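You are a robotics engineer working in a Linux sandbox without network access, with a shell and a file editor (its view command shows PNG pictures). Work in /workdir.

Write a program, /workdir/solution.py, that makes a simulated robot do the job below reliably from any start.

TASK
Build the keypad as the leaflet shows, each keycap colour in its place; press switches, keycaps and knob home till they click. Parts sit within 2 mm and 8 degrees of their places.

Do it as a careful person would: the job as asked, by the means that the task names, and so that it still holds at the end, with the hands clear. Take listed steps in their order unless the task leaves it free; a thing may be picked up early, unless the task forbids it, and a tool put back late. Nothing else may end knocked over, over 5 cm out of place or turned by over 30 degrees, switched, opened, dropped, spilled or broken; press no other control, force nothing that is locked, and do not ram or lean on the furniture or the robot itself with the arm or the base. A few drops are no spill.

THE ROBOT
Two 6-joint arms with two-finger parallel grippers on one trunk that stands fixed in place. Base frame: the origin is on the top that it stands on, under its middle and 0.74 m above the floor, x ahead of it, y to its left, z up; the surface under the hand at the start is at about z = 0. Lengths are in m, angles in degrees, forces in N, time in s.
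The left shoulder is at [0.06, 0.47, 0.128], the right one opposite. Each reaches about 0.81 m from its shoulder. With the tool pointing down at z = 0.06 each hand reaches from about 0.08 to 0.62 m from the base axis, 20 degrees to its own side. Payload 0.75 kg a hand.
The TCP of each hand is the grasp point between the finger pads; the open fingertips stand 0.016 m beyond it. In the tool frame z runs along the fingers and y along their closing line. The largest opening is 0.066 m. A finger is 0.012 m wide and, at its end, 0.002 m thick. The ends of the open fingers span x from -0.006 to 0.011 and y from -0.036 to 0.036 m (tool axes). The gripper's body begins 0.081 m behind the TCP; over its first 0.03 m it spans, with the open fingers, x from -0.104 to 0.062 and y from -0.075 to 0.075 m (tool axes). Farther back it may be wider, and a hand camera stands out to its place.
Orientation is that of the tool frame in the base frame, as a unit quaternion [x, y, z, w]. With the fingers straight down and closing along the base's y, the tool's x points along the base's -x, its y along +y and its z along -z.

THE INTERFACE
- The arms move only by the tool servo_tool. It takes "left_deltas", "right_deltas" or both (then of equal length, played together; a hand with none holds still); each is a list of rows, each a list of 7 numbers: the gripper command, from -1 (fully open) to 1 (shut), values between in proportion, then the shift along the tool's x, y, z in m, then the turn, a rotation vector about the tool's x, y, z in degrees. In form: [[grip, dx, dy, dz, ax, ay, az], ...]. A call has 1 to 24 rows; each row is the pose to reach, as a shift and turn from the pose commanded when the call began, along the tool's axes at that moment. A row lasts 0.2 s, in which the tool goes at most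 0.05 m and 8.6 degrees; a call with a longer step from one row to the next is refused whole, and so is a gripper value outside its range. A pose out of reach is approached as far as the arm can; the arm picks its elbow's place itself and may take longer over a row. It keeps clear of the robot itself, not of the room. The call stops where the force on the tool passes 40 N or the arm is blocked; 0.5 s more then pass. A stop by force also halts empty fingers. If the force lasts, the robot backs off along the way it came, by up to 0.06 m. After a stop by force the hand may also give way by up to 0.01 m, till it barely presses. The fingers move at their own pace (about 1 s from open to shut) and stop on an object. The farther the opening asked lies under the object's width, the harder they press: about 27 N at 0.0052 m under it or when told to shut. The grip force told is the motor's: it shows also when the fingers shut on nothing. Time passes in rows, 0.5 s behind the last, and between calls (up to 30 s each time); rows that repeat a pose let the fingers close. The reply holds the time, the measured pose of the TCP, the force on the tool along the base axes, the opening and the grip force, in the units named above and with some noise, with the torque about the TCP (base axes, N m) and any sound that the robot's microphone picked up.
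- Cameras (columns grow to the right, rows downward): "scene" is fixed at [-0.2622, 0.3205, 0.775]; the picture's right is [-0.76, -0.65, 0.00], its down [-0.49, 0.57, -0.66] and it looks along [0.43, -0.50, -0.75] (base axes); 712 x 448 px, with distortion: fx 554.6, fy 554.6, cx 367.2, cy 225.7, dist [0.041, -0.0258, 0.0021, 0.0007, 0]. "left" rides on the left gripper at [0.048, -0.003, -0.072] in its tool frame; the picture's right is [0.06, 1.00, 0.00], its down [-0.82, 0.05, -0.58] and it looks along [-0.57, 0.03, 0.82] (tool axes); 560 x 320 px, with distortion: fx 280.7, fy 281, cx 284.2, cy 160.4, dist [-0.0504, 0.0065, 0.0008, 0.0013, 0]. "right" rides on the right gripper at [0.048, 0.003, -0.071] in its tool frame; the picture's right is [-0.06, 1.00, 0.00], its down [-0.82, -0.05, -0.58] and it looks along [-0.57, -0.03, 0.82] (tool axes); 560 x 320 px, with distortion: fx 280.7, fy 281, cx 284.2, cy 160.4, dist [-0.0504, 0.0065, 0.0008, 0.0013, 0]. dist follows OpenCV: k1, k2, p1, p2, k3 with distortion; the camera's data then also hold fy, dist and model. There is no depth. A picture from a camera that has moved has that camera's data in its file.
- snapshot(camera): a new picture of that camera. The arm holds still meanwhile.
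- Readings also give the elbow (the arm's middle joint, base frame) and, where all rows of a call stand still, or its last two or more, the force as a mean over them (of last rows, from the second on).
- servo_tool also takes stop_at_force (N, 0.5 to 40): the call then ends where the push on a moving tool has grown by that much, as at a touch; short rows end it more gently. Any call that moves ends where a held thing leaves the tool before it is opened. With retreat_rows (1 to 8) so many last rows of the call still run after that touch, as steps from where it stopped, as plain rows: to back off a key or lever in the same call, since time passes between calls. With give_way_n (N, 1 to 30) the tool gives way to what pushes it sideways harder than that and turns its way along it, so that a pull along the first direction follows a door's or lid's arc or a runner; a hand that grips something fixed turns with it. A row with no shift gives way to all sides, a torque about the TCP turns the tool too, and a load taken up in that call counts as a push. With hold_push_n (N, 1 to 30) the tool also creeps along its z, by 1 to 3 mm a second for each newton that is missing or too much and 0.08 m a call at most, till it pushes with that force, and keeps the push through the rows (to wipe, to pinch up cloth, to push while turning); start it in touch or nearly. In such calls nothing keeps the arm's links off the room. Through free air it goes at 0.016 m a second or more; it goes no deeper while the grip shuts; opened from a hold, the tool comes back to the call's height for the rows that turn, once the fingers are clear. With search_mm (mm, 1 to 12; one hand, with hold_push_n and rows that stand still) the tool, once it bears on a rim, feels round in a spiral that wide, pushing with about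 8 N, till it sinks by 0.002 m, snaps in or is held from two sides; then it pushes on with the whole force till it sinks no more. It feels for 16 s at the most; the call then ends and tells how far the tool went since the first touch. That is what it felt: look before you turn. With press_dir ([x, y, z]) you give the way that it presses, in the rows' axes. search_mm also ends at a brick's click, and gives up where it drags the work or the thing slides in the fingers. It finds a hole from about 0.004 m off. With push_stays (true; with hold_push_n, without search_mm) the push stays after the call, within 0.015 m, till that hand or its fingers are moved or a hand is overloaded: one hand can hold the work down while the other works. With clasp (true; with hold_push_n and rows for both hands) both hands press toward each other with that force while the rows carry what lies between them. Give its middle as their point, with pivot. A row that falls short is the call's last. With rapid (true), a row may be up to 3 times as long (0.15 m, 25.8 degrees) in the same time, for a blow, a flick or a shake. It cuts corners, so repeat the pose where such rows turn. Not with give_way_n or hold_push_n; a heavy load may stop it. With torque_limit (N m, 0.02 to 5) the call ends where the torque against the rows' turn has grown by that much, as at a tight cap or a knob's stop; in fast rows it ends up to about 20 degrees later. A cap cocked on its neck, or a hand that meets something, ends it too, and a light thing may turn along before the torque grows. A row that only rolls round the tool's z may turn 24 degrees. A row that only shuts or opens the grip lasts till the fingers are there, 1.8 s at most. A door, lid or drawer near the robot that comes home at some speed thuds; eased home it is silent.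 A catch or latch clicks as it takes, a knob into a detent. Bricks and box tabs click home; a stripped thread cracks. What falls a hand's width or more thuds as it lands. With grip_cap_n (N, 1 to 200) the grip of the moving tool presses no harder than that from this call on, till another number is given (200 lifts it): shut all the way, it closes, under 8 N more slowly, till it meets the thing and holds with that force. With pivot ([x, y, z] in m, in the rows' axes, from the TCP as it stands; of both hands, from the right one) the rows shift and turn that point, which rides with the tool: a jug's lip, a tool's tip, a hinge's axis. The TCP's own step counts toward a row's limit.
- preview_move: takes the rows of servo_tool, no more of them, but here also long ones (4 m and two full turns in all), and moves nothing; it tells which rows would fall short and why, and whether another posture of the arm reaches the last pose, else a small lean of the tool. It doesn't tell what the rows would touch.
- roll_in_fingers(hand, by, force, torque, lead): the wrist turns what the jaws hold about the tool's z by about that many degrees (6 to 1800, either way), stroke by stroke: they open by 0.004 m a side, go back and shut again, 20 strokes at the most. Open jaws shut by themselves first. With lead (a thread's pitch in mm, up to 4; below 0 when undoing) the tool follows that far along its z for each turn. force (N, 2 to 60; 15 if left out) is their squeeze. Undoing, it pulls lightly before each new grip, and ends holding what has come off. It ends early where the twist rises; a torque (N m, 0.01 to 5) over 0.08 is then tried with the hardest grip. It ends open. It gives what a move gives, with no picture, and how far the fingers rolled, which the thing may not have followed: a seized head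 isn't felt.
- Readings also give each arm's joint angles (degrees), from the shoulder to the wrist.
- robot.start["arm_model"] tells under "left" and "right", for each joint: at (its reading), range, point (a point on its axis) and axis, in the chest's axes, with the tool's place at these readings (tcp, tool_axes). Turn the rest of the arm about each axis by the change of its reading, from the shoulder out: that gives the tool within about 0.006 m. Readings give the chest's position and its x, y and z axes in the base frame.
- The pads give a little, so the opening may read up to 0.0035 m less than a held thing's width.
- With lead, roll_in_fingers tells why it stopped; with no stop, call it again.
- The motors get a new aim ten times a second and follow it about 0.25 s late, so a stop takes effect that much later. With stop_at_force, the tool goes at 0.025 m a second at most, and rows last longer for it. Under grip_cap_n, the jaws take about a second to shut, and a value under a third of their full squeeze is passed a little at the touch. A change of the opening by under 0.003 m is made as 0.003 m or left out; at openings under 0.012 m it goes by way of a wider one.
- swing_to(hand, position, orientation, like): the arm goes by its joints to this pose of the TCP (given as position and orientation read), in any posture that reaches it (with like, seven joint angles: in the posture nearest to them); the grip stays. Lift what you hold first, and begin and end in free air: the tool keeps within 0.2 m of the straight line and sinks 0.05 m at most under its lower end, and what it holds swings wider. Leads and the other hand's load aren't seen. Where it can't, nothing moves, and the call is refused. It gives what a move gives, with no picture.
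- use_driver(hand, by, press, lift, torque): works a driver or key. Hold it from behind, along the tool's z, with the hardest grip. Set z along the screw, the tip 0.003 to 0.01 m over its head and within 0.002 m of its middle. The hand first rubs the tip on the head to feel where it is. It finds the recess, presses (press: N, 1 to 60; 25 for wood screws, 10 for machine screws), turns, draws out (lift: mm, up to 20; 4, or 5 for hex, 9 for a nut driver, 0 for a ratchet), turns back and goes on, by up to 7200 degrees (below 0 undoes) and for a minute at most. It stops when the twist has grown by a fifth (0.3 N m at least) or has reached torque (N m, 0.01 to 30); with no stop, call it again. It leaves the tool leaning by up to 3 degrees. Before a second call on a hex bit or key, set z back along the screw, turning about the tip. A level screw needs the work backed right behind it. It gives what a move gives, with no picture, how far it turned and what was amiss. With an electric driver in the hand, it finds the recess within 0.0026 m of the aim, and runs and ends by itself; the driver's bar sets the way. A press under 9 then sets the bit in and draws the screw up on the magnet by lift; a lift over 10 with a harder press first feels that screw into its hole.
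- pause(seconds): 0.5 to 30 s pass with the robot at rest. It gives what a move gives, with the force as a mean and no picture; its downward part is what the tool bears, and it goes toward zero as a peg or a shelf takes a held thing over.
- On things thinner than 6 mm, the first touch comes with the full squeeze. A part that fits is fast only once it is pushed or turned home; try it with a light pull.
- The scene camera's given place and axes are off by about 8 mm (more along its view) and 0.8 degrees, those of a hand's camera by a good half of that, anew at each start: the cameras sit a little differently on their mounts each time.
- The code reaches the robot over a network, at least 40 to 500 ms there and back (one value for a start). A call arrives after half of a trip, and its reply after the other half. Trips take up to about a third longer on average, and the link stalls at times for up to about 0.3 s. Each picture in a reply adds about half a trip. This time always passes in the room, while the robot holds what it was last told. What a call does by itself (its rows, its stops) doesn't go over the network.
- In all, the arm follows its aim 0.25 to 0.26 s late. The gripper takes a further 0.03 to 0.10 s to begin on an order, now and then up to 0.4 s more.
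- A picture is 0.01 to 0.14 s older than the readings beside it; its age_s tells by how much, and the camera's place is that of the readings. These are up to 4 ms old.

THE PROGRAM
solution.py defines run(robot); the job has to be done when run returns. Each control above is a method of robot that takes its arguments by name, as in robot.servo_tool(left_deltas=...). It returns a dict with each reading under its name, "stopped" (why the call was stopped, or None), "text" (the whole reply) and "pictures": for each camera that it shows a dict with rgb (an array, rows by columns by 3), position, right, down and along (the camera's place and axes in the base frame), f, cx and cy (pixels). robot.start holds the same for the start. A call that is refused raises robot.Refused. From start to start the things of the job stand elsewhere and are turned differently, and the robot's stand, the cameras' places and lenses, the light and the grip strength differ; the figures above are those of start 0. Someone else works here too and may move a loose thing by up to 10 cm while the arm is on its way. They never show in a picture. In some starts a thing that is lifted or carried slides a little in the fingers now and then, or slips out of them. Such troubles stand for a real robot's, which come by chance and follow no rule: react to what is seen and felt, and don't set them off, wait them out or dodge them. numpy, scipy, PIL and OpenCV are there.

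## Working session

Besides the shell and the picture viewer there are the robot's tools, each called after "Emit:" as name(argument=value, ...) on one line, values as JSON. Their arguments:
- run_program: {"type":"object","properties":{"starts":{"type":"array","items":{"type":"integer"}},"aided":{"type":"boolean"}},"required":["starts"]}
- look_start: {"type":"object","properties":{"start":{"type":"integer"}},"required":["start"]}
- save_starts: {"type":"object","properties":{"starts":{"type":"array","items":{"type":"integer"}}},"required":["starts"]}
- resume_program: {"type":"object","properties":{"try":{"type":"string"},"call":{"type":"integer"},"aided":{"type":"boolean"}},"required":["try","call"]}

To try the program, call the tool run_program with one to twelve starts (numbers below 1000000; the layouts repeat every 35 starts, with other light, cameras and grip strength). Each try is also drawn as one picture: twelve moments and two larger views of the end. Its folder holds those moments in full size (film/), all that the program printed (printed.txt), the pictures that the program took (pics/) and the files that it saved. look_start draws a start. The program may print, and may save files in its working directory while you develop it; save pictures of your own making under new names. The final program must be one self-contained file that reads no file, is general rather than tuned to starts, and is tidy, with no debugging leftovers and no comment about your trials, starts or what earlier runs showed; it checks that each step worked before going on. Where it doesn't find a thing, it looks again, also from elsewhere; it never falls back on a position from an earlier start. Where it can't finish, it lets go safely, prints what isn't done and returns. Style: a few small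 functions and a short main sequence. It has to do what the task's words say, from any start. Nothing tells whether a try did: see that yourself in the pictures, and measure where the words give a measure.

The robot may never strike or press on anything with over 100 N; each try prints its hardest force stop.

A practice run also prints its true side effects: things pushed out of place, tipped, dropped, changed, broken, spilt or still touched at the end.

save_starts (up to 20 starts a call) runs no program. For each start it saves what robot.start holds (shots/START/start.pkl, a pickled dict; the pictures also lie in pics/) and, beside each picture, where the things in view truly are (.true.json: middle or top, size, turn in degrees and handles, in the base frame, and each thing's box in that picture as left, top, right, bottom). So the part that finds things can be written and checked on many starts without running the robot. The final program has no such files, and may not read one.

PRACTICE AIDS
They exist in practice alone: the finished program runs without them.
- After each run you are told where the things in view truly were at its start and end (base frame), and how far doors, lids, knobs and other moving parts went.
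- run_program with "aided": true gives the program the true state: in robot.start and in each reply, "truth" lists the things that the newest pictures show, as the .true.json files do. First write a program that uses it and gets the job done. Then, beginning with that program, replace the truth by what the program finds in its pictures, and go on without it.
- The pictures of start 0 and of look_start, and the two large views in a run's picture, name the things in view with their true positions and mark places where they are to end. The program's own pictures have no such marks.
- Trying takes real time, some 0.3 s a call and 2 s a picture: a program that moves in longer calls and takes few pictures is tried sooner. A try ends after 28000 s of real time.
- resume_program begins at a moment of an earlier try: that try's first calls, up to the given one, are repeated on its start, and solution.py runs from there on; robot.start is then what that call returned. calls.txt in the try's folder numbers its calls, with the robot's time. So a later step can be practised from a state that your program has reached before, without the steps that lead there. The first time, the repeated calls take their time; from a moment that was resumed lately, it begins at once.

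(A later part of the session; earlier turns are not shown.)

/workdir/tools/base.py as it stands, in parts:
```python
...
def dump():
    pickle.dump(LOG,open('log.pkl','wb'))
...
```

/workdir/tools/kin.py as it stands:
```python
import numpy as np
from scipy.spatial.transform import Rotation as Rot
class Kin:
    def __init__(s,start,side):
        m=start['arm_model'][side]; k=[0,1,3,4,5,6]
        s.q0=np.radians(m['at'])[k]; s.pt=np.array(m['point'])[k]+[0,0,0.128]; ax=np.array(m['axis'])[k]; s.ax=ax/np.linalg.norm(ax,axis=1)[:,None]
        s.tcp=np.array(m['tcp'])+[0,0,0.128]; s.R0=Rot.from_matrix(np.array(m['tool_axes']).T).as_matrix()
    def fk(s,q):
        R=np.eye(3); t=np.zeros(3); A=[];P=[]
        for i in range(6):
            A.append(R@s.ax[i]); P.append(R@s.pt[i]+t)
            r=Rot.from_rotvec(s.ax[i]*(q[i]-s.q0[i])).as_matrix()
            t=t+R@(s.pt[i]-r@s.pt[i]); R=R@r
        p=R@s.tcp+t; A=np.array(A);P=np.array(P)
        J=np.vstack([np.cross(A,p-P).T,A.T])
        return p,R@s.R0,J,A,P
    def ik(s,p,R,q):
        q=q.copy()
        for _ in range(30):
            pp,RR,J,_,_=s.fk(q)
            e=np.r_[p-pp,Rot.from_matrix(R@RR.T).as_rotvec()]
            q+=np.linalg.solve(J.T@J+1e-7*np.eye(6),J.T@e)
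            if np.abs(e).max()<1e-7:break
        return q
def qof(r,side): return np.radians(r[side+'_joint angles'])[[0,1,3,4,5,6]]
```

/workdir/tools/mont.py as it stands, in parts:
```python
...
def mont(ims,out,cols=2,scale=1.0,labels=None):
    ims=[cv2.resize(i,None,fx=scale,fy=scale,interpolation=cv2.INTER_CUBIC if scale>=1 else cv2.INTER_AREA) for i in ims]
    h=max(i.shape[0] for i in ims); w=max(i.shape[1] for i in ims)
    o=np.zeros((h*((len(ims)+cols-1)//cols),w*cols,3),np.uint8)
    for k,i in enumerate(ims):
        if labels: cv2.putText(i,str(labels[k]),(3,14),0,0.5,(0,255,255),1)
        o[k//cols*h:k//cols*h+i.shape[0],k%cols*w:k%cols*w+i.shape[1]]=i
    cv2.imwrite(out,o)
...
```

View /workdir/out/m.png

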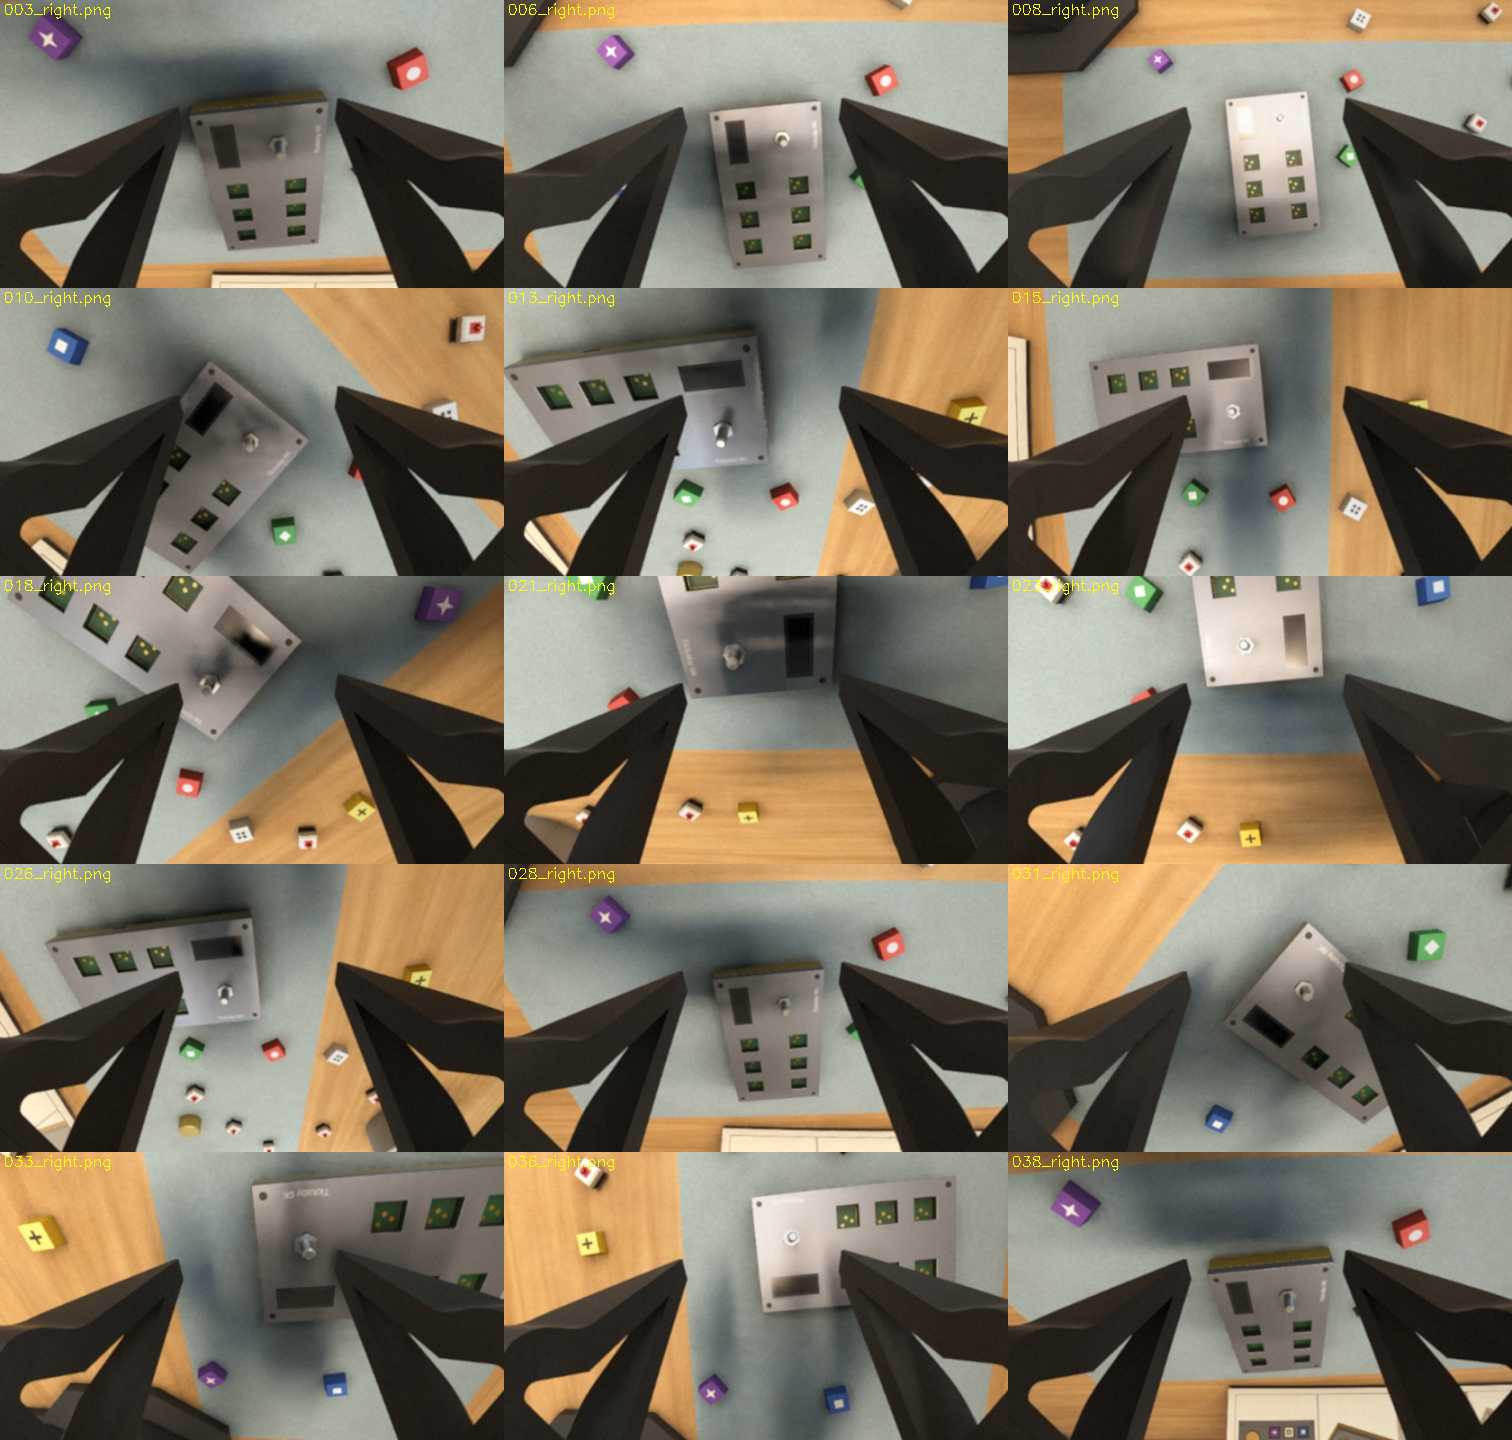

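```bash
cd /workdir; cat > tools/v0.py <<'E'
import numpy as np, cv2, pickle
from scipy.spatial.transform import Rotation as Rot
from scipy.ndimage import map_coordinates
def T(R=np.eye(3),p=(0,0,0)):
    M=np.eye(4); M[:3,:3]=R; M[:3,3]=p; return M
def expT(v): return T(Rot.from_rotvec(v[3:]).as_matrix(),v[:3])
def rz(a): return Rot.from_euler('z',a,degrees=True).as_matrix()
def camT(p):
    R=np.array([p['right'],p['down'],p['along']]).T; u,_,vt=np.linalg.svd(R); return T(u@vt,p['position'])
def proj(p,X):
    x=X[:,0]/X[:,2]; y=X[:,1]/X[:,2]; k1,k2,p1,p2,k3=p['dist']; r=x*x+y*y; g=1+k1*r+k2*r*r
    return np.c_[p['f']*(x*g+2*p1*x*y+p2*(r+2*x*x))+p['cx'], p['fy']*(y*g+p1*(r+2*y*y)+2*p2*x*y)+p['cy']]
def tr(M,X): return X@M[:3,:3].T+M[:3,3]
def rect(cx,cy,w,h,z):
    c=np.array([[cx-w/2,cy-h/2,z],[cx+w/2,cy-h/2,z],[cx+w/2,cy+h/2,z],[cx-w/2,cy+h/2,z]])*1e-3
    return [(c[i],c[(i+1)%4]) for i in range(4)]
def draw(im,p,M,E,col=(0,255,0),s=1):
    for a,b in E:
        X=tr(M,np.linspace(a,b,8))
        if X[:,2].min()<0.01: continue
        u=(proj(p,X)+.5)*s-.5
        cv2.polylines(im,[np.round(u*16).astype(np.int32)],False,col,1,cv2.LINE_AA,4)
def shots(run,side):
    out=[];last=None
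    for n,k,r in pickle.load(open(f'runs/{run}/log.pkl','rb')):
        if n=='snapshot':
            if side in r['pictures']: out.append((r['pictures'][side],last,r.get('truth')))
        elif side+'_position' in r: last=r
    return out
def box(w,h,z0,z1,w1=None):
    a=rect(0,0,w,h,z0); b=rect(0,0,w1 or w,w1 or h,z1); return a+b+[(a[i][0],b[i][0]) for i in range(4)]
E
python3 - <<'E'
import sys; sys.path.insert(0,'tools')
from v0 import *; from mont import mont
S=shots('005_start1','right')
case=rect(0,0,132,78,16)+sum([rect(x,y,14,14,16) for x in(-46,-21,4) for y in (-20,20)],[])+rect(42,20,31,14,16)
ims=[]
for p,r,tt in S[:4]+S[-14:-4:2]:
    im=p['rgb'][:,:,::-1].copy(); C=np.linalg.inv(camT(p))
    for t in tt:
        M=C@T(rz(t['yaw']),[*t['centre'][:2],0])
        draw(im,p,M,case if 'case' in t['name'] else box(t['size'][0]*1e3,t['size'][1]*1e3,0,t['size'][2]*1e3))
    ims.append(im)
mont(ims,'out/m.png',3,1)
E
```

```text
/workdir/tools/v0.py:22: RuntimeWarning: invalid value encountered in cast
  cv2.polylines(im,[np.round(u*16).astype(np.int32)],False,col,1,cv2.LINE_AA,4)
```

View /workdir/out/m.png

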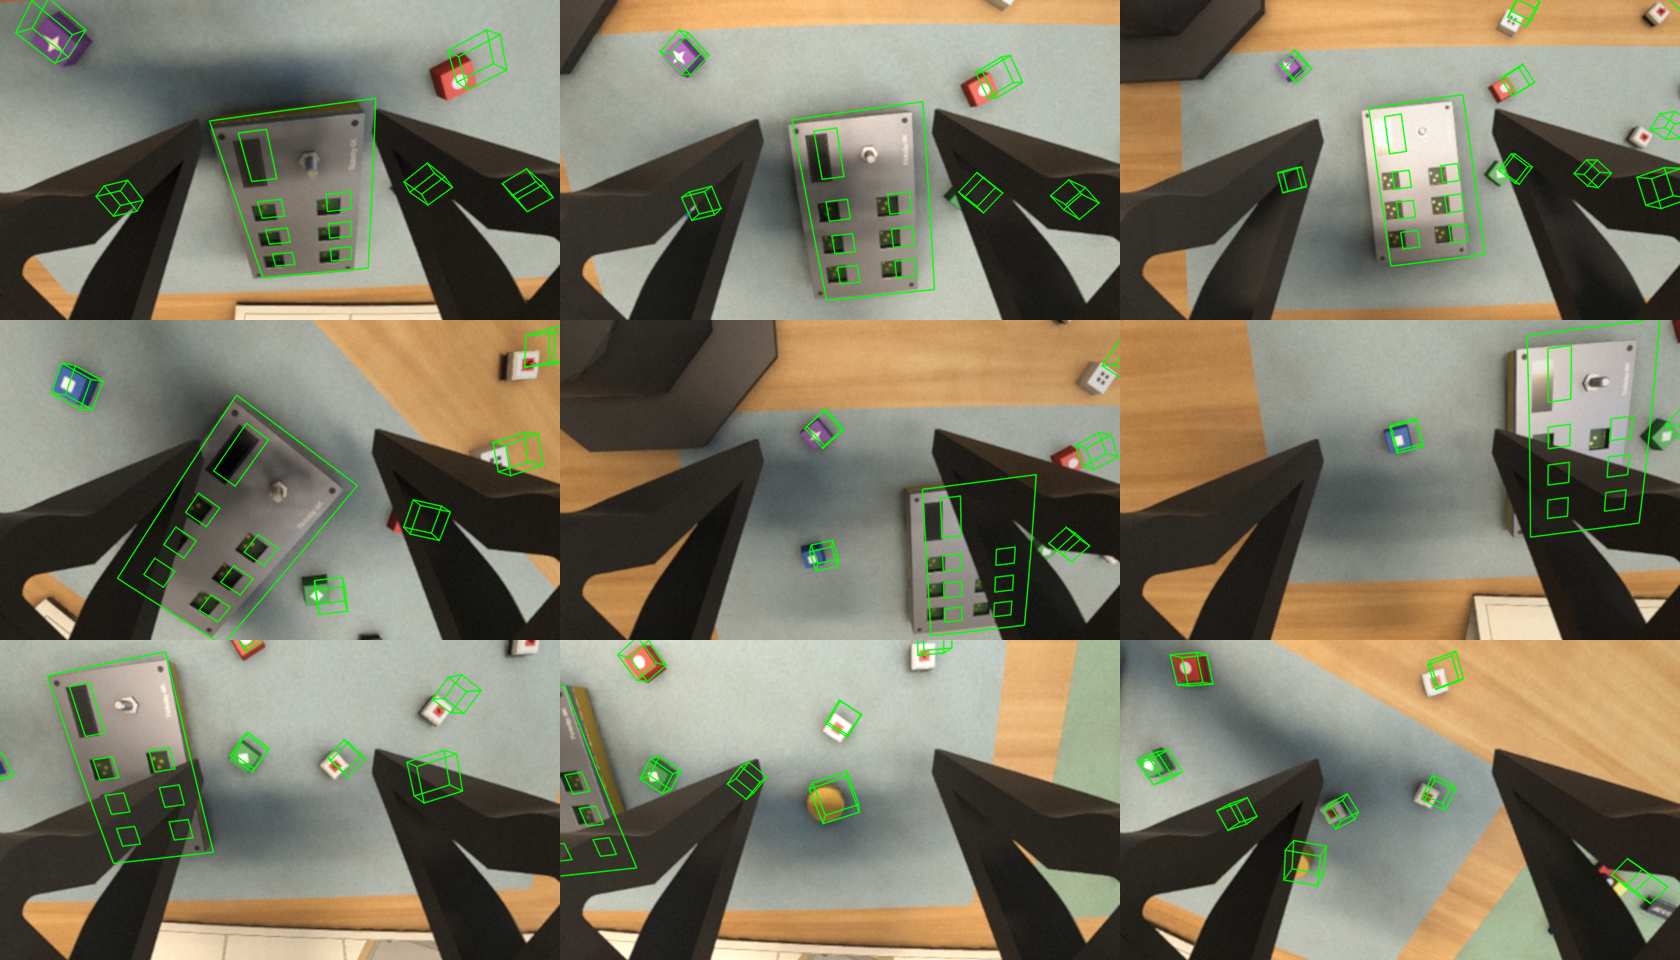

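```bash
cd /workdir; cat >> tools/v0.py <<'E'

def samples(E,step=0.002,trim=0.001):
    P=[];D=[];G=[]
    for g,(a,b) in enumerate(E):
        L=np.linalg.norm(b-a); n=max(2,int((L-2*trim)/step)+1)
        for t in np.linspace(trim,L-trim,n): P.append(a+(b-a)*t/L); D.append((b-a)/L); G.append(g)
    return np.array(P),np.array(D),np.array(G)
def prep(p):
    if 'f32' not in p: p['f32']=p['rgb'].astype(np.float32)
    return p['f32']
def samp(im,uv):
    sh=uv.shape[:-1]; u=uv.reshape(-1,sh[-1],2).astype(np.float32)
    return cv2.remap(im,u[...,0],u[...,1],cv2.INTER_CUBIC,borderMode=cv2.BORDER_REPLICATE).reshape(*sh,-1)
def measure(p,M,P,D,r,mask=None):
    X=tr(M,P); u=proj(p,X); t=proj(p,X+D@M[:3,:3].T*1e-4)-u; t/=np.linalg.norm(t,axis=1)[:,None]; n=np.c_[t[:,1],-t[:,0]]
    ok=(u[:,0]>3)&(u[:,0]<556)&(u[:,1]>3)&(u[:,1]<316)&(X[:,2]>0.02)
    if mask is not None: ok&=samp(mask,u[None])[0,:,0]<0.5
    k=np.arange(-r-1.5,r+1.6,.5)
    I=sum(samp(prep(p),u[:,None]+n[:,None]*k[None,:,None]+t[:,None]*s) for s in(-1,0,1))/3
    g=np.linalg.norm(I[:,4:]-I[:,:-4],axis=2); k=k[2:-2]
    pk=(g[:,1:-1]>=g[:,2:])&(g[:,1:-1]>=g[:,:-2])
    sc=np.where(pk,np.minimum(g[:,1:-1],40)*np.exp(-.5*(k[1:-1]/r)**2*2),0)
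    j=sc.argmax(1)+1; i=np.arange(len(j)); a,b,c=g[i,j-1],g[i,j],g[i,j+1]
    d=k[j]+.25*(a-c)/np.minimum(a-2*b+c,-1e-6)
    return u,n,d,np.where(ok&(sc.max(1)>0),b,0),ok
def jac(p,M,P,n):
    u=proj(p,tr(M,P))
    return np.array([((proj(p,tr(M@expT(e*1e-6),P))-u)*n).sum(1)/1e-6 for e in np.eye(6)]).T
def fit(p,M,P,D,mask,radii=(8,6,4,3,2,1.5,1.5)):
    for r in radii:
        u,n,d,s,ok=measure(p,M,P,D,r,mask); J=jac(p,M,P,n); x=np.zeros(6)
        for it in range(5):
            e=d-J@x; w=np.clip((s-6)/20,0,1)/(1+(e/(r*.25))**2)
            H=J.T@(J*w[:,None])+np.diag([1e4]*3+[100]*3); x=np.linalg.solve(H,J.T@(w*d))
        M=M@expT(x)
    return M,(np.abs(e)<.7)[ok&(s>8)].sum()/max(ok.sum(),1),ok.sum(),(u,n,d,s,ok,e,w,H)
def coarse(p,M,P,D,mask):
    im=cv2.GaussianBlur(prep(p),(0,0),1.5); gx=cv2.Sobel(im,-1,1,0)/8; gy=cv2.Sobel(im,-1,0,1)/8
    if mask is not None: gx*=(1-mask)[...,None]; gy*=(1-mask)[...,None]
    best=[]
    for yaw in np.arange(-6,7,2):
      for dz in (-.008,0,.008):
        m=M@T(rz(yaw),[0,0,dz]); X=tr(m,P); u=proj(p,X); t=proj(p,X+D@m[:3,:3].T*1e-4)-u; t/=np.linalg.norm(t,axis=1)[:,None]
        o=np.mgrid[-30:31:2,-30:31:2].reshape(2,-1).T
        uv=np.round(u[None]+o[:,None]).astype(int); ok=(uv[...,0]>=0)&(uv[...,0]<560)&(uv[...,1]>=0)&(uv[...,1]<320); uv=np.clip(uv,0,[559,319])
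        g=np.linalg.norm(gx[uv[...,1],uv[...,0]]*t[None,:,1,None]-gy[uv[...,1],uv[...,0]]*t[None,:,0,None],axis=2)
        s=(np.minimum(g,10)*ok).sum(1); j=s.argmax()
        m=m.copy(); m[:2,3]+=o[j]*m[2,3]/p['f']; best.append((s[j],m))
    return [b[1] for b in sorted(best,key=lambda b:-b[0])[:3]]
E
cat > tools/cal1.py <<'E'
import sys; sys.path.insert(0,'tools')
from v0 import *; from mont import mont
S=shots('005_start1','right')
mx=np.percentile([p['rgb'].max(2) for p,_,_ in S],90,axis=0); mask=cv2.dilate((mx<85).astype(np.float32),np.ones((7,7)))
case=rect(0,0,132,78,16)+sum([rect(x,y,14,14,16) for x in(-46,-21,4) for y in (-20,20)],[])+rect(42,20,31,14,16)
P,D,G=samples(case,.003)
ims=[];out=[]
for p,r,tt in S:
    im=p['rgb'][:,:,::-1].copy(); C=np.linalg.inv(camT(p))
    for t in tt:
        if 'case' in t['name']:
            M=C@T(rz(t['yaw']),[*t['centre'][:2],0])
            F=max([fit(p,m,P,D,mask) for m in coarse(p,M,P,D,mask)],key=lambda f:f[1]*f[2])
            draw(im,p,F[0],case); print(round(F[1],2),F[2]); out.append((p,r,tt,F[0],F[1],F[2]))
            ims.append(im)
pickle.dump((out,mask),open('out/cal1.pkl','wb'))
mont(ims[:15:2]+ims[-4:],'out/m.png',3,1)
E
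python3 tools/cal1.py | tr '\n' ';'
```

```text
0.87 268;0.86 268;0.82 268;0.91 182;0.81 184;0.87 194;0.69 166;0.78 98;0.74 111;0.87 192;0.8 268;0.91 170;0.66 158;0.82 200;0.9 268;0.86 264;0.88 261;0.87 260;0.87 259;0.86 258;0.85 259;0.87 261;0.89 261;0.89 262;0.89 261;0.9 261;0.9 261;0.87 262;0.86 262;0.89 261;0.86 259;0.87 259;0.87 260;0.87 263;0.89 264;0.87 173;0.9 135;0.81 128;0.47 85;0.8 144;0.88 77;1.0 59;0.39 18;1.0 7;0.0 0;0.86 86;0.61 36;0.54 35;0.67 27;
```

View /workdir/out/m.png

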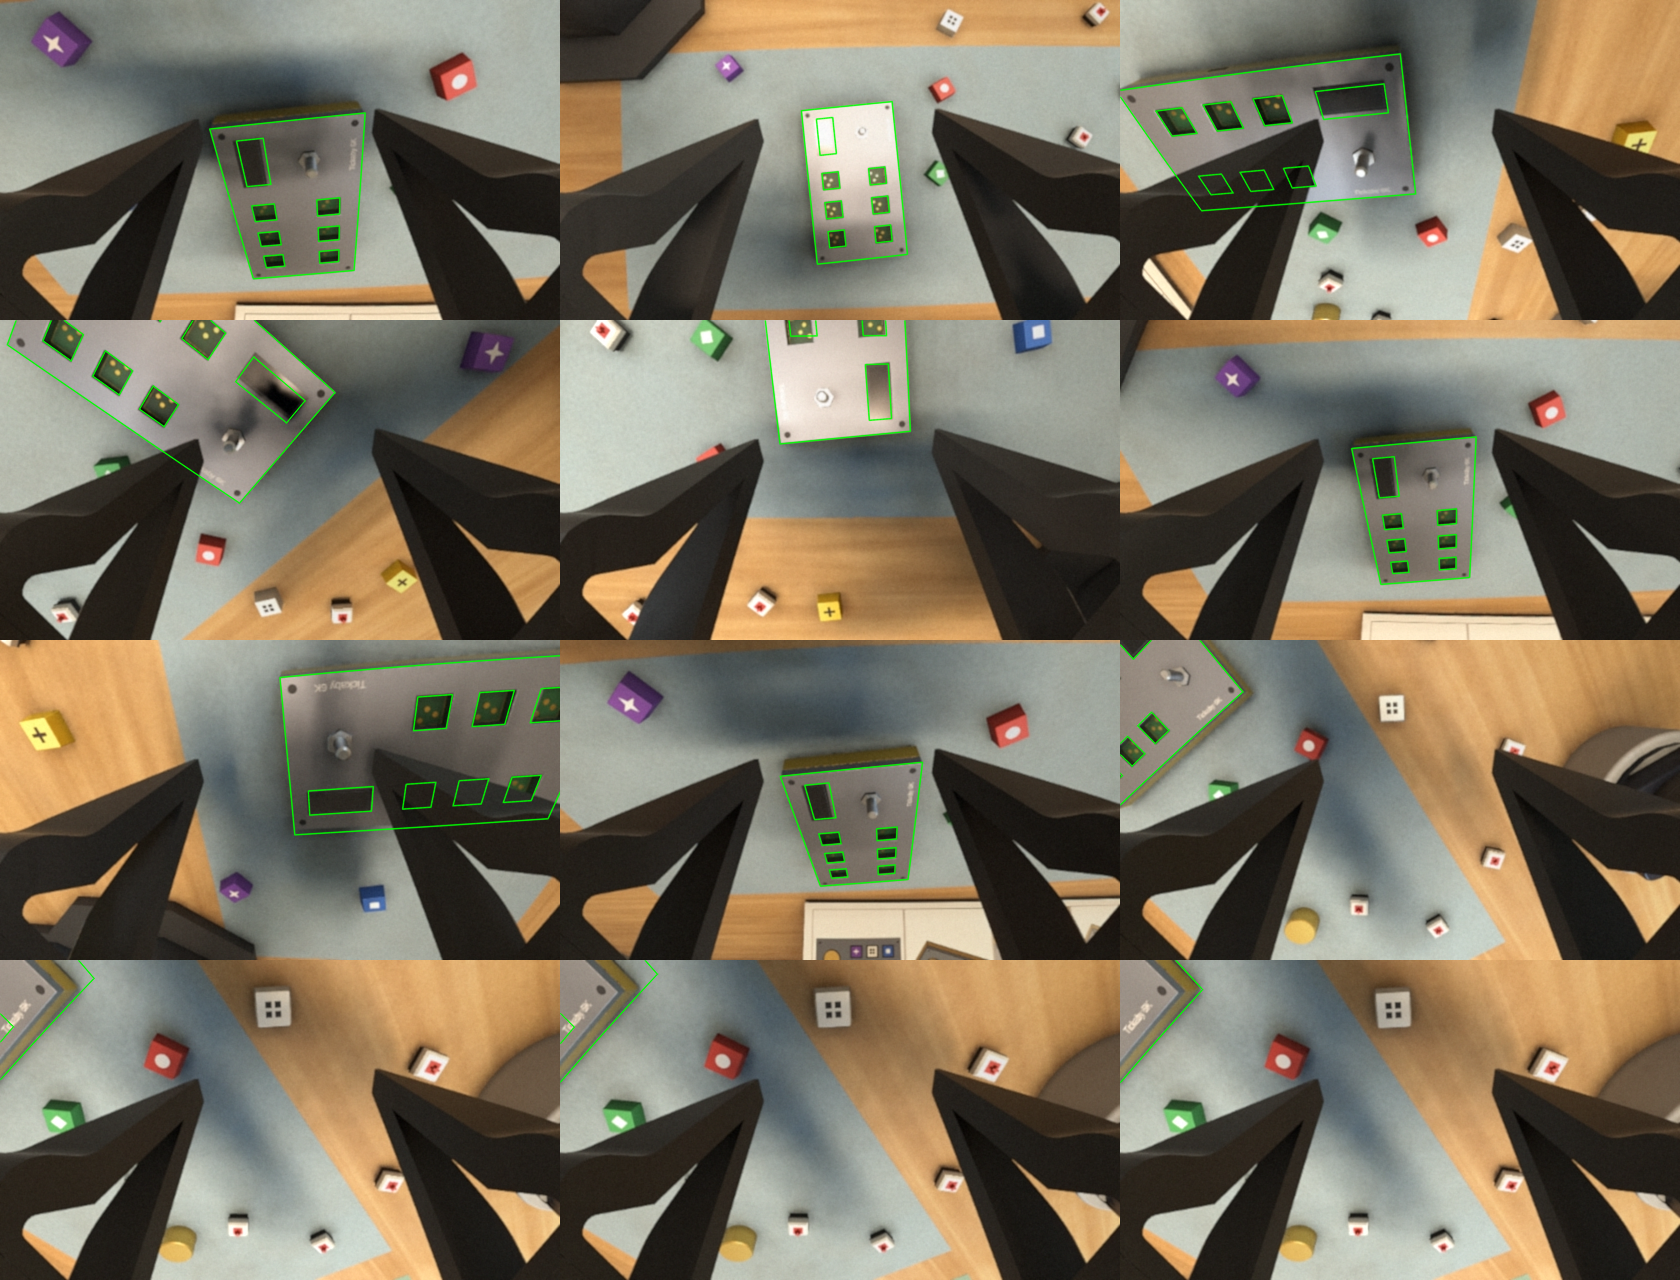

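```bash
cd /workdir; cat > tools/cal2.py <<'E'
import sys; sys.path.insert(0,'tools')
from v0 import *; from kin import *
from scipy.optimize import least_squares
np.set_printoptions(suppress=True,linewidth=200,precision=2)
out,mask=pickle.load(open('out/cal1.pkl','rb'))
case=rect(0,0,132,78,16)+sum([rect(x,y,14,14,16) for x in(-46,-21,4) for y in (-20,20)],[])+rect(42,20,31,14,16)
P,D,G=samples(case,.003)
res={g:[] for g in set(G)}
for p,r,tt,M,q,n in out[:15]:
    u,nn,d,s,ok=measure(p,M,P,D,3,mask)
    o=np.cross(D,[0,0,1]); k=((proj(p,tr(M,P+o*1e-3))-u)*nn).sum(1)
    for g in res:
        m=(G==g)&(s>15)
        if m.sum()>=3: res[g].append(np.median(d[m]/k[m]))
for g in range(0,len(res),4): print([f'{np.median(res[g+i]):.2f}+-{np.std(res[g+i]):.2f}' for i in range(4)])
st=pickle.load(open('shots/1/start.pkl','rb')); K=Kin(st,'right')
obs=[o for o in out if o[5]>120 and o[4]>.75]
Wc=T(rz(-175),[.261,-.234,0])
for p,r,tt,M,q,n in obs:
    C=Wc@np.linalg.inv(M); N=camT(p); tool=T(Rot.from_quat(r['right_orientation']).as_matrix(),r['right_position'])
    print(r['right_joint angles'],(C[:3,3]-N[:3,3])*1e3,Rot.from_matrix(C[:3,:3]@N[:3,:3].T).as_rotvec(degrees=True),(np.linalg.inv(tool)@N)[:3,3]*1e3)
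E
python3 tools/cal2.py
```

```text
['-0.01+-0.03', '-0.00+-0.04', '-0.02+-0.04', '0.04+-0.07']
['0.25+-0.12', '-0.10+-0.35', '0.08+-0.10', '-0.29+-0.42']
['0.04+-0.14', '-0.01+-0.23', '0.17+-0.16', '-0.07+-0.30']
['0.31+-0.17', '0.11+-0.17', '0.06+-0.08', '0.01+-0.44']
['0.06+-0.11', '0.06+-0.19', '0.07+-0.20', '-0.05+-0.37']
['0.37+-0.15', '0.14+-0.23', '0.05+-0.12', '-0.03+-0.28']
['0.12+-0.15', '0.05+-0.15', '0.12+-0.19', '0.01+-0.28']
['-1.93+-0.90', '0.59+-0.29', '0.23+-0.90', '0.44+-0.33']
[60.8, -9.0, 0.0, 133.2, -0.2, 55.5, 60.9] [-7.38 -3.56  6.18] [1.36 0.53 2.59] [ 48.44   3.18 -70.48]
[47.6, -3.2, 0.0, 121.7, 14.4, 75.5, 42.0] [-3.23 -3.15  8.54] [2.2  0.59 2.29] [ 47.92   3.49 -72.55]
[37.9, 5.2, 0.0, 103.8, 20.2, 99.0, 36.3] [-0.49 -5.78  9.  ] [3.57 0.27 2.1 ] [ 47.69   2.78 -73.18]
[55.5, 5.1, 0.0, 116.8, 3.6, 79.2, 9.8] [-1.37 -4.96  7.65] [2.02 1.34 2.34] [ 48.58   3.56 -71.23]
[57.6, -8.3, 0.0, 134.2, -0.8, 55.0, -31.9] [ 1.79 -7.84  4.28] [1.65 0.44 2.49] [ 48.04   3.07 -71.76]
[68.4, 7.8, 0.0, 107.0, -10.8, 93.2, -19.5] [ 3.92 -2.62  7.87] [0.99 2.97 2.42] [ 46.92   3.21 -72.84]
[53.6, -13.5, 0.0, 131.3, 1.8, 64.3, -38.1] [ 3.7  -6.77  6.28] [1.15 0.81 2.8 ] [ 47.59   3.5  -71.9 ]
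[61.2, -13.0, 0.0, 130.5, 2.2, 64.2, 59.8] [-7.09 -4.36  6.68] [1.67 0.67 2.72] [ 47.74   3.29 -72.09]
[51.2, -7.8, 0.0, 131.8, 13.9, 56.8, 87.6] [-5.49 -1.02  8.9 ] [ 2.39 -0.1   2.34] [ 48.06   3.2  -71.52]
[41.9, -21.6, 0.0, 142.3, 26.8, 47.9, 116.0] [ 0.09  1.18 10.79] [ 1.4  -0.58  2.03] [ 47.47   2.48 -72.65]
[74.0, -13.5, 0.0, 138.0, -14.9, 52.8, 83.3] [-9.48 -4.19  4.5 ] [0.74 0.95 2.66] [ 47.94   3.11 -71.75]
[56.8, -6.1, 0.0, 131.4, 2.0, 55.8, 55.5] [-7.1  -3.55  6.2 ] [1.44 0.42 2.56] [ 47.91   2.84 -71.6 ]
[56.8, -5.9, 0.0, 131.8, 2.1, 55.5, 55.5] [-7.11 -3.41  6.39] [1.42 0.39 2.53] [ 47.91   3.2  -71.84]
[56.4, -5.7, 0.0, 131.8, 2.1, 55.5, 54.9] [-6.99 -3.5   6.29] [1.42 0.41 2.54] [ 47.65   3.19 -71.97]
[55.9, -5.4, 0.0, 131.7, 2.1, 55.5, 54.4] [-6.92 -3.51  6.3 ] [1.45 0.42 2.55] [ 47.74   3.29 -71.99]
[55.2, -5.1, 0.0, 131.4, 2.1, 55.5, 53.8] [-7.1  -3.27  6.64] [1.42 0.41 2.51] [ 47.64   3.1  -71.79]
[55.4, -5.0, 0.0, 131.3, 2.1, 55.5, 53.9] [-6.96 -3.57  6.21] [1.49 0.37 2.56] [ 48.2    3.4  -72.16]
[56.1, -5.0, 0.0, 131.3, 2.1, 55.4, 54.5] [-6.83 -3.3   6.44] [1.39 0.43 2.53] [ 47.99   2.9  -71.86]
[56.6, -5.0, 0.0, 131.4, 2.1, 55.4, 55.0] [-6.87 -3.47  6.31] [1.48 0.43 2.53] [ 48.04   3.1  -71.97]
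[56.8, -5.1, 0.0, 131.5, 2.1, 55.4, 55.2] [-6.76 -3.62  6.2 ] [1.51 0.46 2.55] [ 48.26   3.15 -72.27]
[57.1, -5.0, 0.0, 131.3, 2.1, 55.5, 55.5] [-6.8  -3.44  6.48] [1.51 0.45 2.52] [ 48.33   3.4  -71.66]
[57.6, -4.6, 0.0, 130.9, 2.1, 55.5, 56.0] [-6.88 -3.39  6.33] [1.45 0.46 2.5 ] [ 48.15   3.35 -72.08]
[57.6, -4.5, 0.0, 130.8, 2.1, 55.5, 56.0] [-6.82 -3.41  6.47] [1.47 0.48 2.5 ] [ 48.     3.1  -71.96]
[57.2, -4.5, 0.0, 130.8, 2.1, 55.5, 55.8] [-6.9  -3.47  6.49] [1.43 0.45 2.49] [ 48.05   3.5  -72.08]
[56.9, -4.6, 0.0, 131.2, 2.1, 55.5, 55.4] [-7.02 -3.27  6.59] [1.42 0.45 2.51] [ 47.84   3.16 -71.83]
[56.8, -4.8, 0.0, 131.4, 2.1, 55.7, 55.4] [-6.94 -3.13  6.31] [1.44 0.44 2.52] [ 48.06   2.62 -72.22]
[56.8, -5.2, 0.0, 131.4, 2.1, 56.5, 55.4] [-6.92 -3.69  6.76] [1.58 0.48 2.59] [ 47.84   2.93 -71.87]
[56.8, -5.7, 0.0, 131.3, 2.1, 57.2, 55.4] [-6.55 -3.54  6.13] [1.54 0.43 2.62] [ 48.41   2.98 -72.26]
[56.7, -5.8, 0.0, 131.2, 2.1, 56.9, 55.3] [-7.   -3.35  6.22] [1.42 0.42 2.57] [ 48.21   2.68 -72.13]
[56.7, -5.8, 0.0, 131.2, 2.1, 56.2, 55.3] [-6.96 -3.47  6.45] [1.48 0.47 2.53] [ 47.7    3.36 -71.87]
[56.7, -5.8, 0.0, 131.3, 2.2, 55.7, 55.3] [-6.92 -3.76  6.29] [1.52 0.4  2.55] [ 48.01   2.99 -71.72]
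[43.1, -23.0, 0.0, 136.7, 11.5, 79.4, 39.5] [-3.25 -4.06  8.93] [2.2  0.55 2.5 ] [ 48.48   1.85 -72.29]
[53.7, -26.7, 0.0, 147.7, 2.8, 61.1, 52.3] [-6.92 -3.65  7.28] [1.23 0.57 2.66] [ 48.44   2.58 -70.72]
[25.7, -10.0, 0.0, 125.9, 7.4, 79.9, 23.2] [-1.74  6.77 13.26] [-0.67  0.28  2.82] [ 46.77   2.91 -72.55]
[53.2, 15.6, 0.0, 93.6, 13.6, 81.7, 49.7] [-3.91 -5.85 11.11] [3.15 0.71 2.43] [ 47.78   4.46 -72.09]
```

```bash
cd /workdir; cat > tools/cal3.py <<'E'
import sys; sys.path.insert(0,'tools')
from v0 import *; from kin import *
from scipy.optimize import least_squares
np.set_printoptions(suppress=True,linewidth=200,precision=3)
MO={}
for side in('left','right'):
    A=[];B=[]
    for s in range(35):
        st=pickle.load(open(f'shots/{s}/start.pkl','rb')); K=Kin(st,side)
        m=np.linalg.inv(T(K.R0,K.tcp))@camT(st['pictures'][side]); A.append(np.r_[m[:3,3]*1e3,Rot.from_matrix(m[:3,:3]).as_rotvec(degrees=True)])
        z=K.fk(np.zeros(6)); B.append(np.r_[z[0]*1e3,z[4].ravel()*1e3])
    A=np.array(A); print(side,A.mean(0),A.std(0)); MO[side]=T(Rot.from_rotvec(A.mean(0)[3:],degrees=True).as_matrix(),A.mean(0)[:3]/1e3)
    print(np.mean(B,0),np.std(B,0).max(),'\n',z[3],z[1])
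    print({(tuple(pickle.load(open(f'shots/{s}/start.pkl','rb'))['pictures'][side]['dist']),)+tuple(pickle.load(open(f'shots/{s}/start.pkl','rb'))['pictures'][side][k] for k in('fy','cx','cy')) for s in range(35)})
pickle.dump(MO,open('out/mo.pkl','wb'))
out,mask=pickle.load(open('out/cal1.pkl','rb'))
st=pickle.load(open('shots/1/start.pkl','rb')); K=Kin(st,'right')
obs=[o for o in out if o[5]>120 and o[4]>.75]
Q=[]
for p,r,tt,M,q,n in obs:
    t=camT(p)@np.linalg.inv(MO['right']); Q.append(K.ik(t[:3,3],t[:3,:3],qof(r,'right')))
def grav(q):
    p,R,J,A,P=K.fk(q); pts=[(P[1]+P[2])/2,(P[2]+P[4])/2,P[4]+R[:,2]*.08]; m=[.8,.7,.8]; first=[1,3,5]
    return np.array([sum(m[k]*np.cross(pts[k]-P[i],[0,0,-9.8])@A[i] for k in range(3) if i<=first[k]) for i in range(6)])
Gv=[grav(q) for q in Q]
def res(x,use):
    Wc=T(rz(-175+x[20]),[.261+x[18]*1e-3,-.234+x[19]*1e-3,x[21]*1e-3]); o=[]
    for ob,q,g in zip(obs,Q,Gv):
        f=K.fk(q+np.radians(x[:6]+x[12:18]*g*use)); C=T(f[1],f[0])@MO['right']@expT(np.r_[x[6:9]*1e-3,np.radians(x[9:12])])
        e=np.linalg.inv(Wc)@C@ob[3]; o.append(np.r_[e[:3,3]*1e3,Rot.from_matrix(e[:3,:3]).as_rotvec(degrees=True)*2])
    return np.r_[np.ravel(o),x[:6]*.1,x[6:9]*.05,x[9:12]*.4,x[12:18]*.1,x[18:22]*[.7,.7,.7,.1]]
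for use in(0,1):
    s=least_squares(res,np.zeros(22),args=(use,),loss='soft_l1',f_scale=.3); x=s.x
    print('off',x[:6],'\nmount',x[6:12],'\ncomp',x[12:18],'\ncase',x[18:]); e=res(x,use)[:len(obs)*6].reshape(-1,6); print(e.std(0))
print(np.c_[e,Gv][np.r_[0:14,-4:0]])
E
python3 tools/cal3.py
```

```text
left [ 47.642  -2.684 -71.994 -28.082 -26.436  83.608] [0.75  0.68  0.115 0.052 0.048 0.057]
[119.455 470.    927.776  60.    470.     80.     60.    470.    128.    119.552 469.999 428.028 119.549 470.002 628.015 119.538 470.011 728.023 119.533 469.996 832.782] 0.08898855550605518 
 [[ 0.  0. -1.]
 [ 0.  1.  0.]
 [ 0.  1. -0.]
 [-0.  0. -1.]
 [ 0.  1.  0.]
 [ 0.  0. -1.]] [[ 1.     0.001 -0.001]
 [-0.001  1.    -0.   ]
 [ 0.001  0.     1.   ]]
{((np.float64(-0.0504), np.float64(0.0065), np.float64(0.0008), np.float64(0.0013), np.float64(0.0)), 281.0, 284.2, 160.4)}
right [ 47.453   2.917 -72.062 -26.868 -28.524  90.189] [0.464 0.444 0.305 0.052 0.049 0.058]
[ 119.473 -469.994  927.783   60.    -470.      80.      60.    -470.     128.     119.55  -469.993  428.037  119.543 -470.005  628.034  119.547 -470.004  728.041  119.559 -470.002  832.782] 0.0726687726906212 
 [[ 0.  0.  1.]
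 [-0.  1.  0.]
 [-0.  1.  0.]
 [ 0.  0.  1.]
 [-0.  1. -0.]
 [-0. -0.  1.]] [[ 1.    -0.001 -0.001]
 [ 0.001  1.    -0.   ]
 [ 0.001  0.     1.   ]]
{((np.float64(-0.0504), np.float64(0.0065), np.float64(0.0008), np.float64(0.0013), np.float64(0.0)), 281.0, 284.2, 160.4)}
off [-0.106 -0.388 -0.03   1.105 -0.385 -2.961] 
mount [ -1.243  -0.175 -10.405   0.178   0.202  -0.003] 
comp [-0.  0. -0. -0.  0. -0.] 
case [ 0.423  1.661 -0.239  4.384]
[0.198 0.298 0.345 1.095 0.446 0.149]
off [ 0.03   0.207 -0.013  1.112 -0.529 -2.957] 
mount [ -1.399   0.057 -10.688   0.144   0.219   0.01 ] 
comp [ 0.    -0.087 -0.061 -0.583 -0.545  0.008] 
case [ 0.51   2.893 -0.13   3.991]
[0.205 0.204 0.37  1.08  0.402 0.144]
[[ 0.172  0.228  0.013  0.108 -0.005  0.025  0.     3.028  2.788  0.002  0.003  0.   ]
 [-0.188 -0.318  0.029 -0.414  0.467  0.055  0.     3.633  2.826 -0.134 -0.159 -0.   ]
 [ 0.489 -0.173  0.114  0.673 -0.003 -0.075  0.     4.533  2.916 -0.203 -0.291 -0.   ]
 [-0.228  0.046 -0.389  0.117 -0.061  0.01   0.     4.235  2.643 -0.032 -0.225 -0.   ]
 [-0.077 -0.045 -0.447  1.298 -0.332  0.197  0.     3.003  2.73   0.004 -0.008 -0.   ]
 [ 0.071  0.328 -0.204  0.229  1.266 -0.127  0.     4.651  2.778  0.107 -0.297 -0.   ]
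 [-0.149 -0.619 -1.322 -0.058  0.519 -0.207  0.     2.743  2.964 -0.017 -0.024  0.   ]
 [ 0.065  0.08   0.011  0.401  0.025 -0.061  0.     2.806  2.983 -0.019 -0.018 -0.   ]
 [-0.092 -0.195 -0.16   1.054  0.166  0.044  0.     3.149  2.799 -0.104 -0.018  0.   ]
 [-0.343 -0.056 -0.572  0.116  1.547 -0.06   0.     2.012  3.062 -0.181  0.086  0.   ]
 [ 0.263  0.319  0.307  0.496  0.224  0.134  0.     2.609  2.823  0.107  0.017 -0.   ]
 [-0.083  0.011  0.22  -0.025 -0.047 -0.009  0.     3.249  2.743 -0.014 -0.012  0.   ]
 [-0.032  0.013 -0.025 -0.074 -0.12   0.037  0.     3.254  2.722 -0.014 -0.016 -0.   ]
 [-0.016 -0.059  0.128 -0.074 -0.078  0.004  0.     3.268  2.713 -0.014 -0.018 -0.   ]
 [-0.095 -0.576 -1.067 -0.114  0.288 -0.044  0.     1.776  2.958 -0.114 -0.146 -0.   ]
 [-0.597 -0.308 -0.799 -0.362  0.077 -0.095  0.     1.349  2.868 -0.02  -0.023 -0.   ]
 [-0.307 -0.036 -0.09  -5.902  1.048 -0.684  0.     3.011  2.872 -0.072 -0.173 -0.   ]
 [-0.024  0.35   0.025  1.343  0.473  0.225  0.     5.669  3.083 -0.138 -0.121 -0.   ]]
```

```bash
cd /workdir; python3 - <<'E'
import sys,pickle,numpy as np
sys.path.insert(0,'tools')
from kin import *; from v0 import *
np.set_printoptions(suppress=True,linewidth=200,precision=2)
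st=pickle.load(open('shots/1/start.pkl','rb'))
K=Kin(st,'right'); E=[];Tq=[];Q=[]
for run,nmax in(('004_start1',99),('005_start1',16)):
  L=pickle.load(open(f'runs/{run}/log.pkl','rb'))
  p=np.array(st['right_position']);R=Rot.from_quat(st['right_orientation'])
  for n,k,r in L[:nmax]:
    if n!='servo_tool': continue
    row=k['right_deltas'][-1]
    p=p+R.apply(row[1:4]); R=R*Rot.from_rotvec(row[4:],degrees=True)
    q=qof(r,'right'); f=K.fk(q); qc=K.ik(p,R.as_matrix(),q)
    tau=f[2].T@np.r_[r['right_wrist_force'],r['right_torque']]
    E.append(np.degrees(q-qc));Tq.append(tau);Q.append(q)
    print(E[-1],tau)
E=np.array(E);Tq=np.array(Tq)
for i in range(6):
    c=np.polyfit(Tq[:,i],E[:,i],1); print(i,c,np.std(E[:,i]-np.polyval(c,Tq[:,i])))
for side in('left','right'):
  MO=pickle.load(open('out/mo.pkl','rb'))
  for s in range(8):
    st=pickle.load(open(f'shots/{s}/start.pkl','rb')); K=Kin(st,side)
    print(side,s,(np.linalg.inv(T(K.R0,K.tcp))@camT(st['pictures'][side]))[:3,3]*1e3,(K.tcp-st[side+'_position'])*1e3,st['pictures'][side]['position'])
E
```

```text
[-0.28 -0.53  0.59 -0.24  0.5  -0.34] [ 0.    1.01  4.25 -0.05  2.46 -0.01]
[-0.1  -0.57 -0.38  0.27  0.59 -0.15] [-0.14 -1.72 -1.99 -0.39 -0.2   0.01]
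[ 0.25  0.79 -0.47  0.25  0.51  0.1 ] [ 0.84 -0.62 -3.98 -0.11 -1.93  0.12]
[-0.06 -0.64  1.3  -0.24 -0.39 -0.12] [-0.96  1.84  5.32  0.54  3.16 -0.06]
[ 0.43  1.75 -0.7  -0.25  0.41  0.45] [ 1.15 -0.19 -3.99 -0.3  -2.37 -0.  ]
[ 0.42  1.32 -0.48 -0.53 -0.38  0.57] [ 0.37 -0.15 -4.47  0.11 -3.22 -0.02]
[-0.3   1.13 -0.33 -0.35  0.08  0.07] [-0.25 -0.32 -4.01 -0.18 -2.08 -0.02]
[ 0.08 -0.38 -0.55 -0.47  0.49  0.51] [ 0.37 -1.67 -2.48  0.17 -0.28 -0.01]
[-0.22 -0.58  0.52 -0.16 -0.18 -0.01] [-0.34  0.78  4.14  0.47  1.81 -0.01]
[-0.02  1.52  0.48 -0.44 -0.19  0.52] [-0.15  1.9   1.85  0.14 -0.73  0.01]
[-0.1   0.93 -0.43 -0.35  0.38 -0.13] [-0.25 -0.34 -3.86 -0.12 -1.93 -0.  ]
[-0.05 -0.39  1.07 -0.34 -0.5   0.01] [-0.31  1.32  4.97 -0.06  2.61 -0.01]
[ 0.05 -0.17 -0.54 -0.45  0.48  0.02] [ 0.13 -2.22 -2.4   0.13 -0.46  0.02]
[ 0.05  2.01  0.57 -0.44 -0.4   0.01] [-0.11  3.04  2.58  0.04  0.19 -0.  ]
[-0.14 -0.48  0.99 -0.44 -0.23 -0.18] [-0.02  2.24  5.59  0.06  3.14 -0.01]
[-0.14 -0.23 -0.51 -0.44  0.61 -0.08] [-0.1  -2.1  -2.12  0.03 -0.49 -0.  ]
[-0.04  2.02  0.89 -0.44 -0.33 -0.08] [-0.35  3.86  2.52 -0.09 -0.07 -0.04]
[-0.22  1.56 -0.81 -0.45  0.53 -0.05] [ 0.03 -0.41 -4.19  0.07 -2.23  0.03]
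[-0.12 -0.63 -0.33 -0.55  0.54  0.06] [-0.2  -1.93 -2.25 -0.08 -0.31  0.01]
[-0.02  1.56  0.79 -0.55 -0.67  0.05] [-0.02  2.59  2.47  0.05  0.02 -0.02]
[ 0.08  1.36  0.49 -0.75 -0.07  0.35] [-0.18  2.06  0.85  0.02 -0.54  0.03]
[ 0.18  1.36  0.39 -0.75 -0.07  0.35] [ 0.17  2.04  1.58  0.02 -0.33 -0.04]
[-0.47 -0.49 -0.53 -0.24  0.68 -0.42] [-0.01 -1.36 -2.08 -0.06  0.03 -0.02]
[-0.28 -0.55 -0.64 -0.25  0.87 -0.11] [-0.32 -1.28 -1.9  -0.14 -0.13  0.02]
[ 0.34 -0.5   0.57 -0.64 -0.46  0.31] [ 0.66  0.71  3.9  -0.34  1.71 -0.  ]
[ 0.47 -0.63  0.79 -0.53 -0.64  0.66] [ 0.87  0.07  3.23 -0.42  1.56  0.05]
[-0.34  1.41 -0.81 -0.17  0.76  0.41] [-0.36 -0.04 -4.05  0.03 -2.23  0.05]
[ 0.35  0.95 -0.48 -0.77  0.4   0.88] [ 0.16 -0.5  -4.07  0.   -1.99 -0.02]
[-0.04 -0.44  0.94 -0.17 -0.71  0.16] [-0.34  0.39  3.84  0.43  1.74 -0.03]
[ 0.46  1.24 -0.69 -0.87  0.82  0.94] [ 0.82 -0.33 -3.92  0.03 -2.06  0.01]
[ 0.36 -0.08 -0.22 -0.76  0.32  0.88] [ 0.15 -0.52 -0.94 -0.01  0.03 -0.02]
0 [0.42 0.  ] 0.17565133142312347
1 [0.26 0.37] 0.8685009087958463
2 [0.18 0.08] 0.19909053522704453
3 [-0.04 -0.4 ] 0.25672554632433603
4 [-0.14  0.1 ] 0.4271912493672153
5 [1.01 0.18] 0.35100417700701997
left 0 [ 48.3   -3.4  -71.95] [ 0.  -0.1  0. ] [0.3  0.04 0.29]
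left 1 [ 47.69  -2.09 -72.01] [-0.1  0.   0.1] [0.35 0.47 0.32]
left 2 [ 48.22  -3.55 -72.15] [ 0.3 -0.1  0. ] [0.35 0.47 0.28]
left 3 [ 46.87  -3.37 -72.  ] [ 0.2 -0.2  0.1] [0.35 0.47 0.28]
left 4 [ 46.78  -2.77 -72.03] [ 0.  -0.1  0. ] [ 0.24 -0.01  0.29]
left 5 [ 46.62  -2.63 -72.09] [0.1 0.  0.1] [0.35 0.47 0.32]
left 6 [ 46.91  -1.7  -71.91] [ 0.  -0.2  0. ] [0.31 0.03 0.29]
left 7 [ 46.86  -2.04 -72.  ] [ 0.2 -0.1  0.1] [ 0.24 -0.    0.29]
right 0 [ 47.25   2.31 -72.11] [-0.2 -0.1  0. ] [ 0.38 -0.32  0.29]
right 1 [ 47.85   2.95 -72.15] [-0.2  0.2  0. ] [ 0.27 -0.37  0.33]
right 2 [ 47.29   2.24 -71.88] [ 0.  -0.1 -0.1] [ 0.25 -0.43  0.41]
right 3 [ 46.73   3.38 -72.08] [-0.2 -0.2  0.2] [ 0.25 -0.32  0.41]
right 4 [ 46.9    3.58 -72.08] [-0.2 -0.1  0.1] [ 0.21 -0.33  0.41]
right 5 [ 47.34   3.56 -72.  ] [-0.1  0.   0. ] [ 0.29 -0.42  0.33]
right 6 [ 47.7    3.46 -72.11] [-0.1  0.1  0. ] [ 0.35 -0.38  0.35]
right 7 [ 47.44   3.43 -72.02] [-0.2  0.   0. ] [ 0.27 -0.4   0.39]
```

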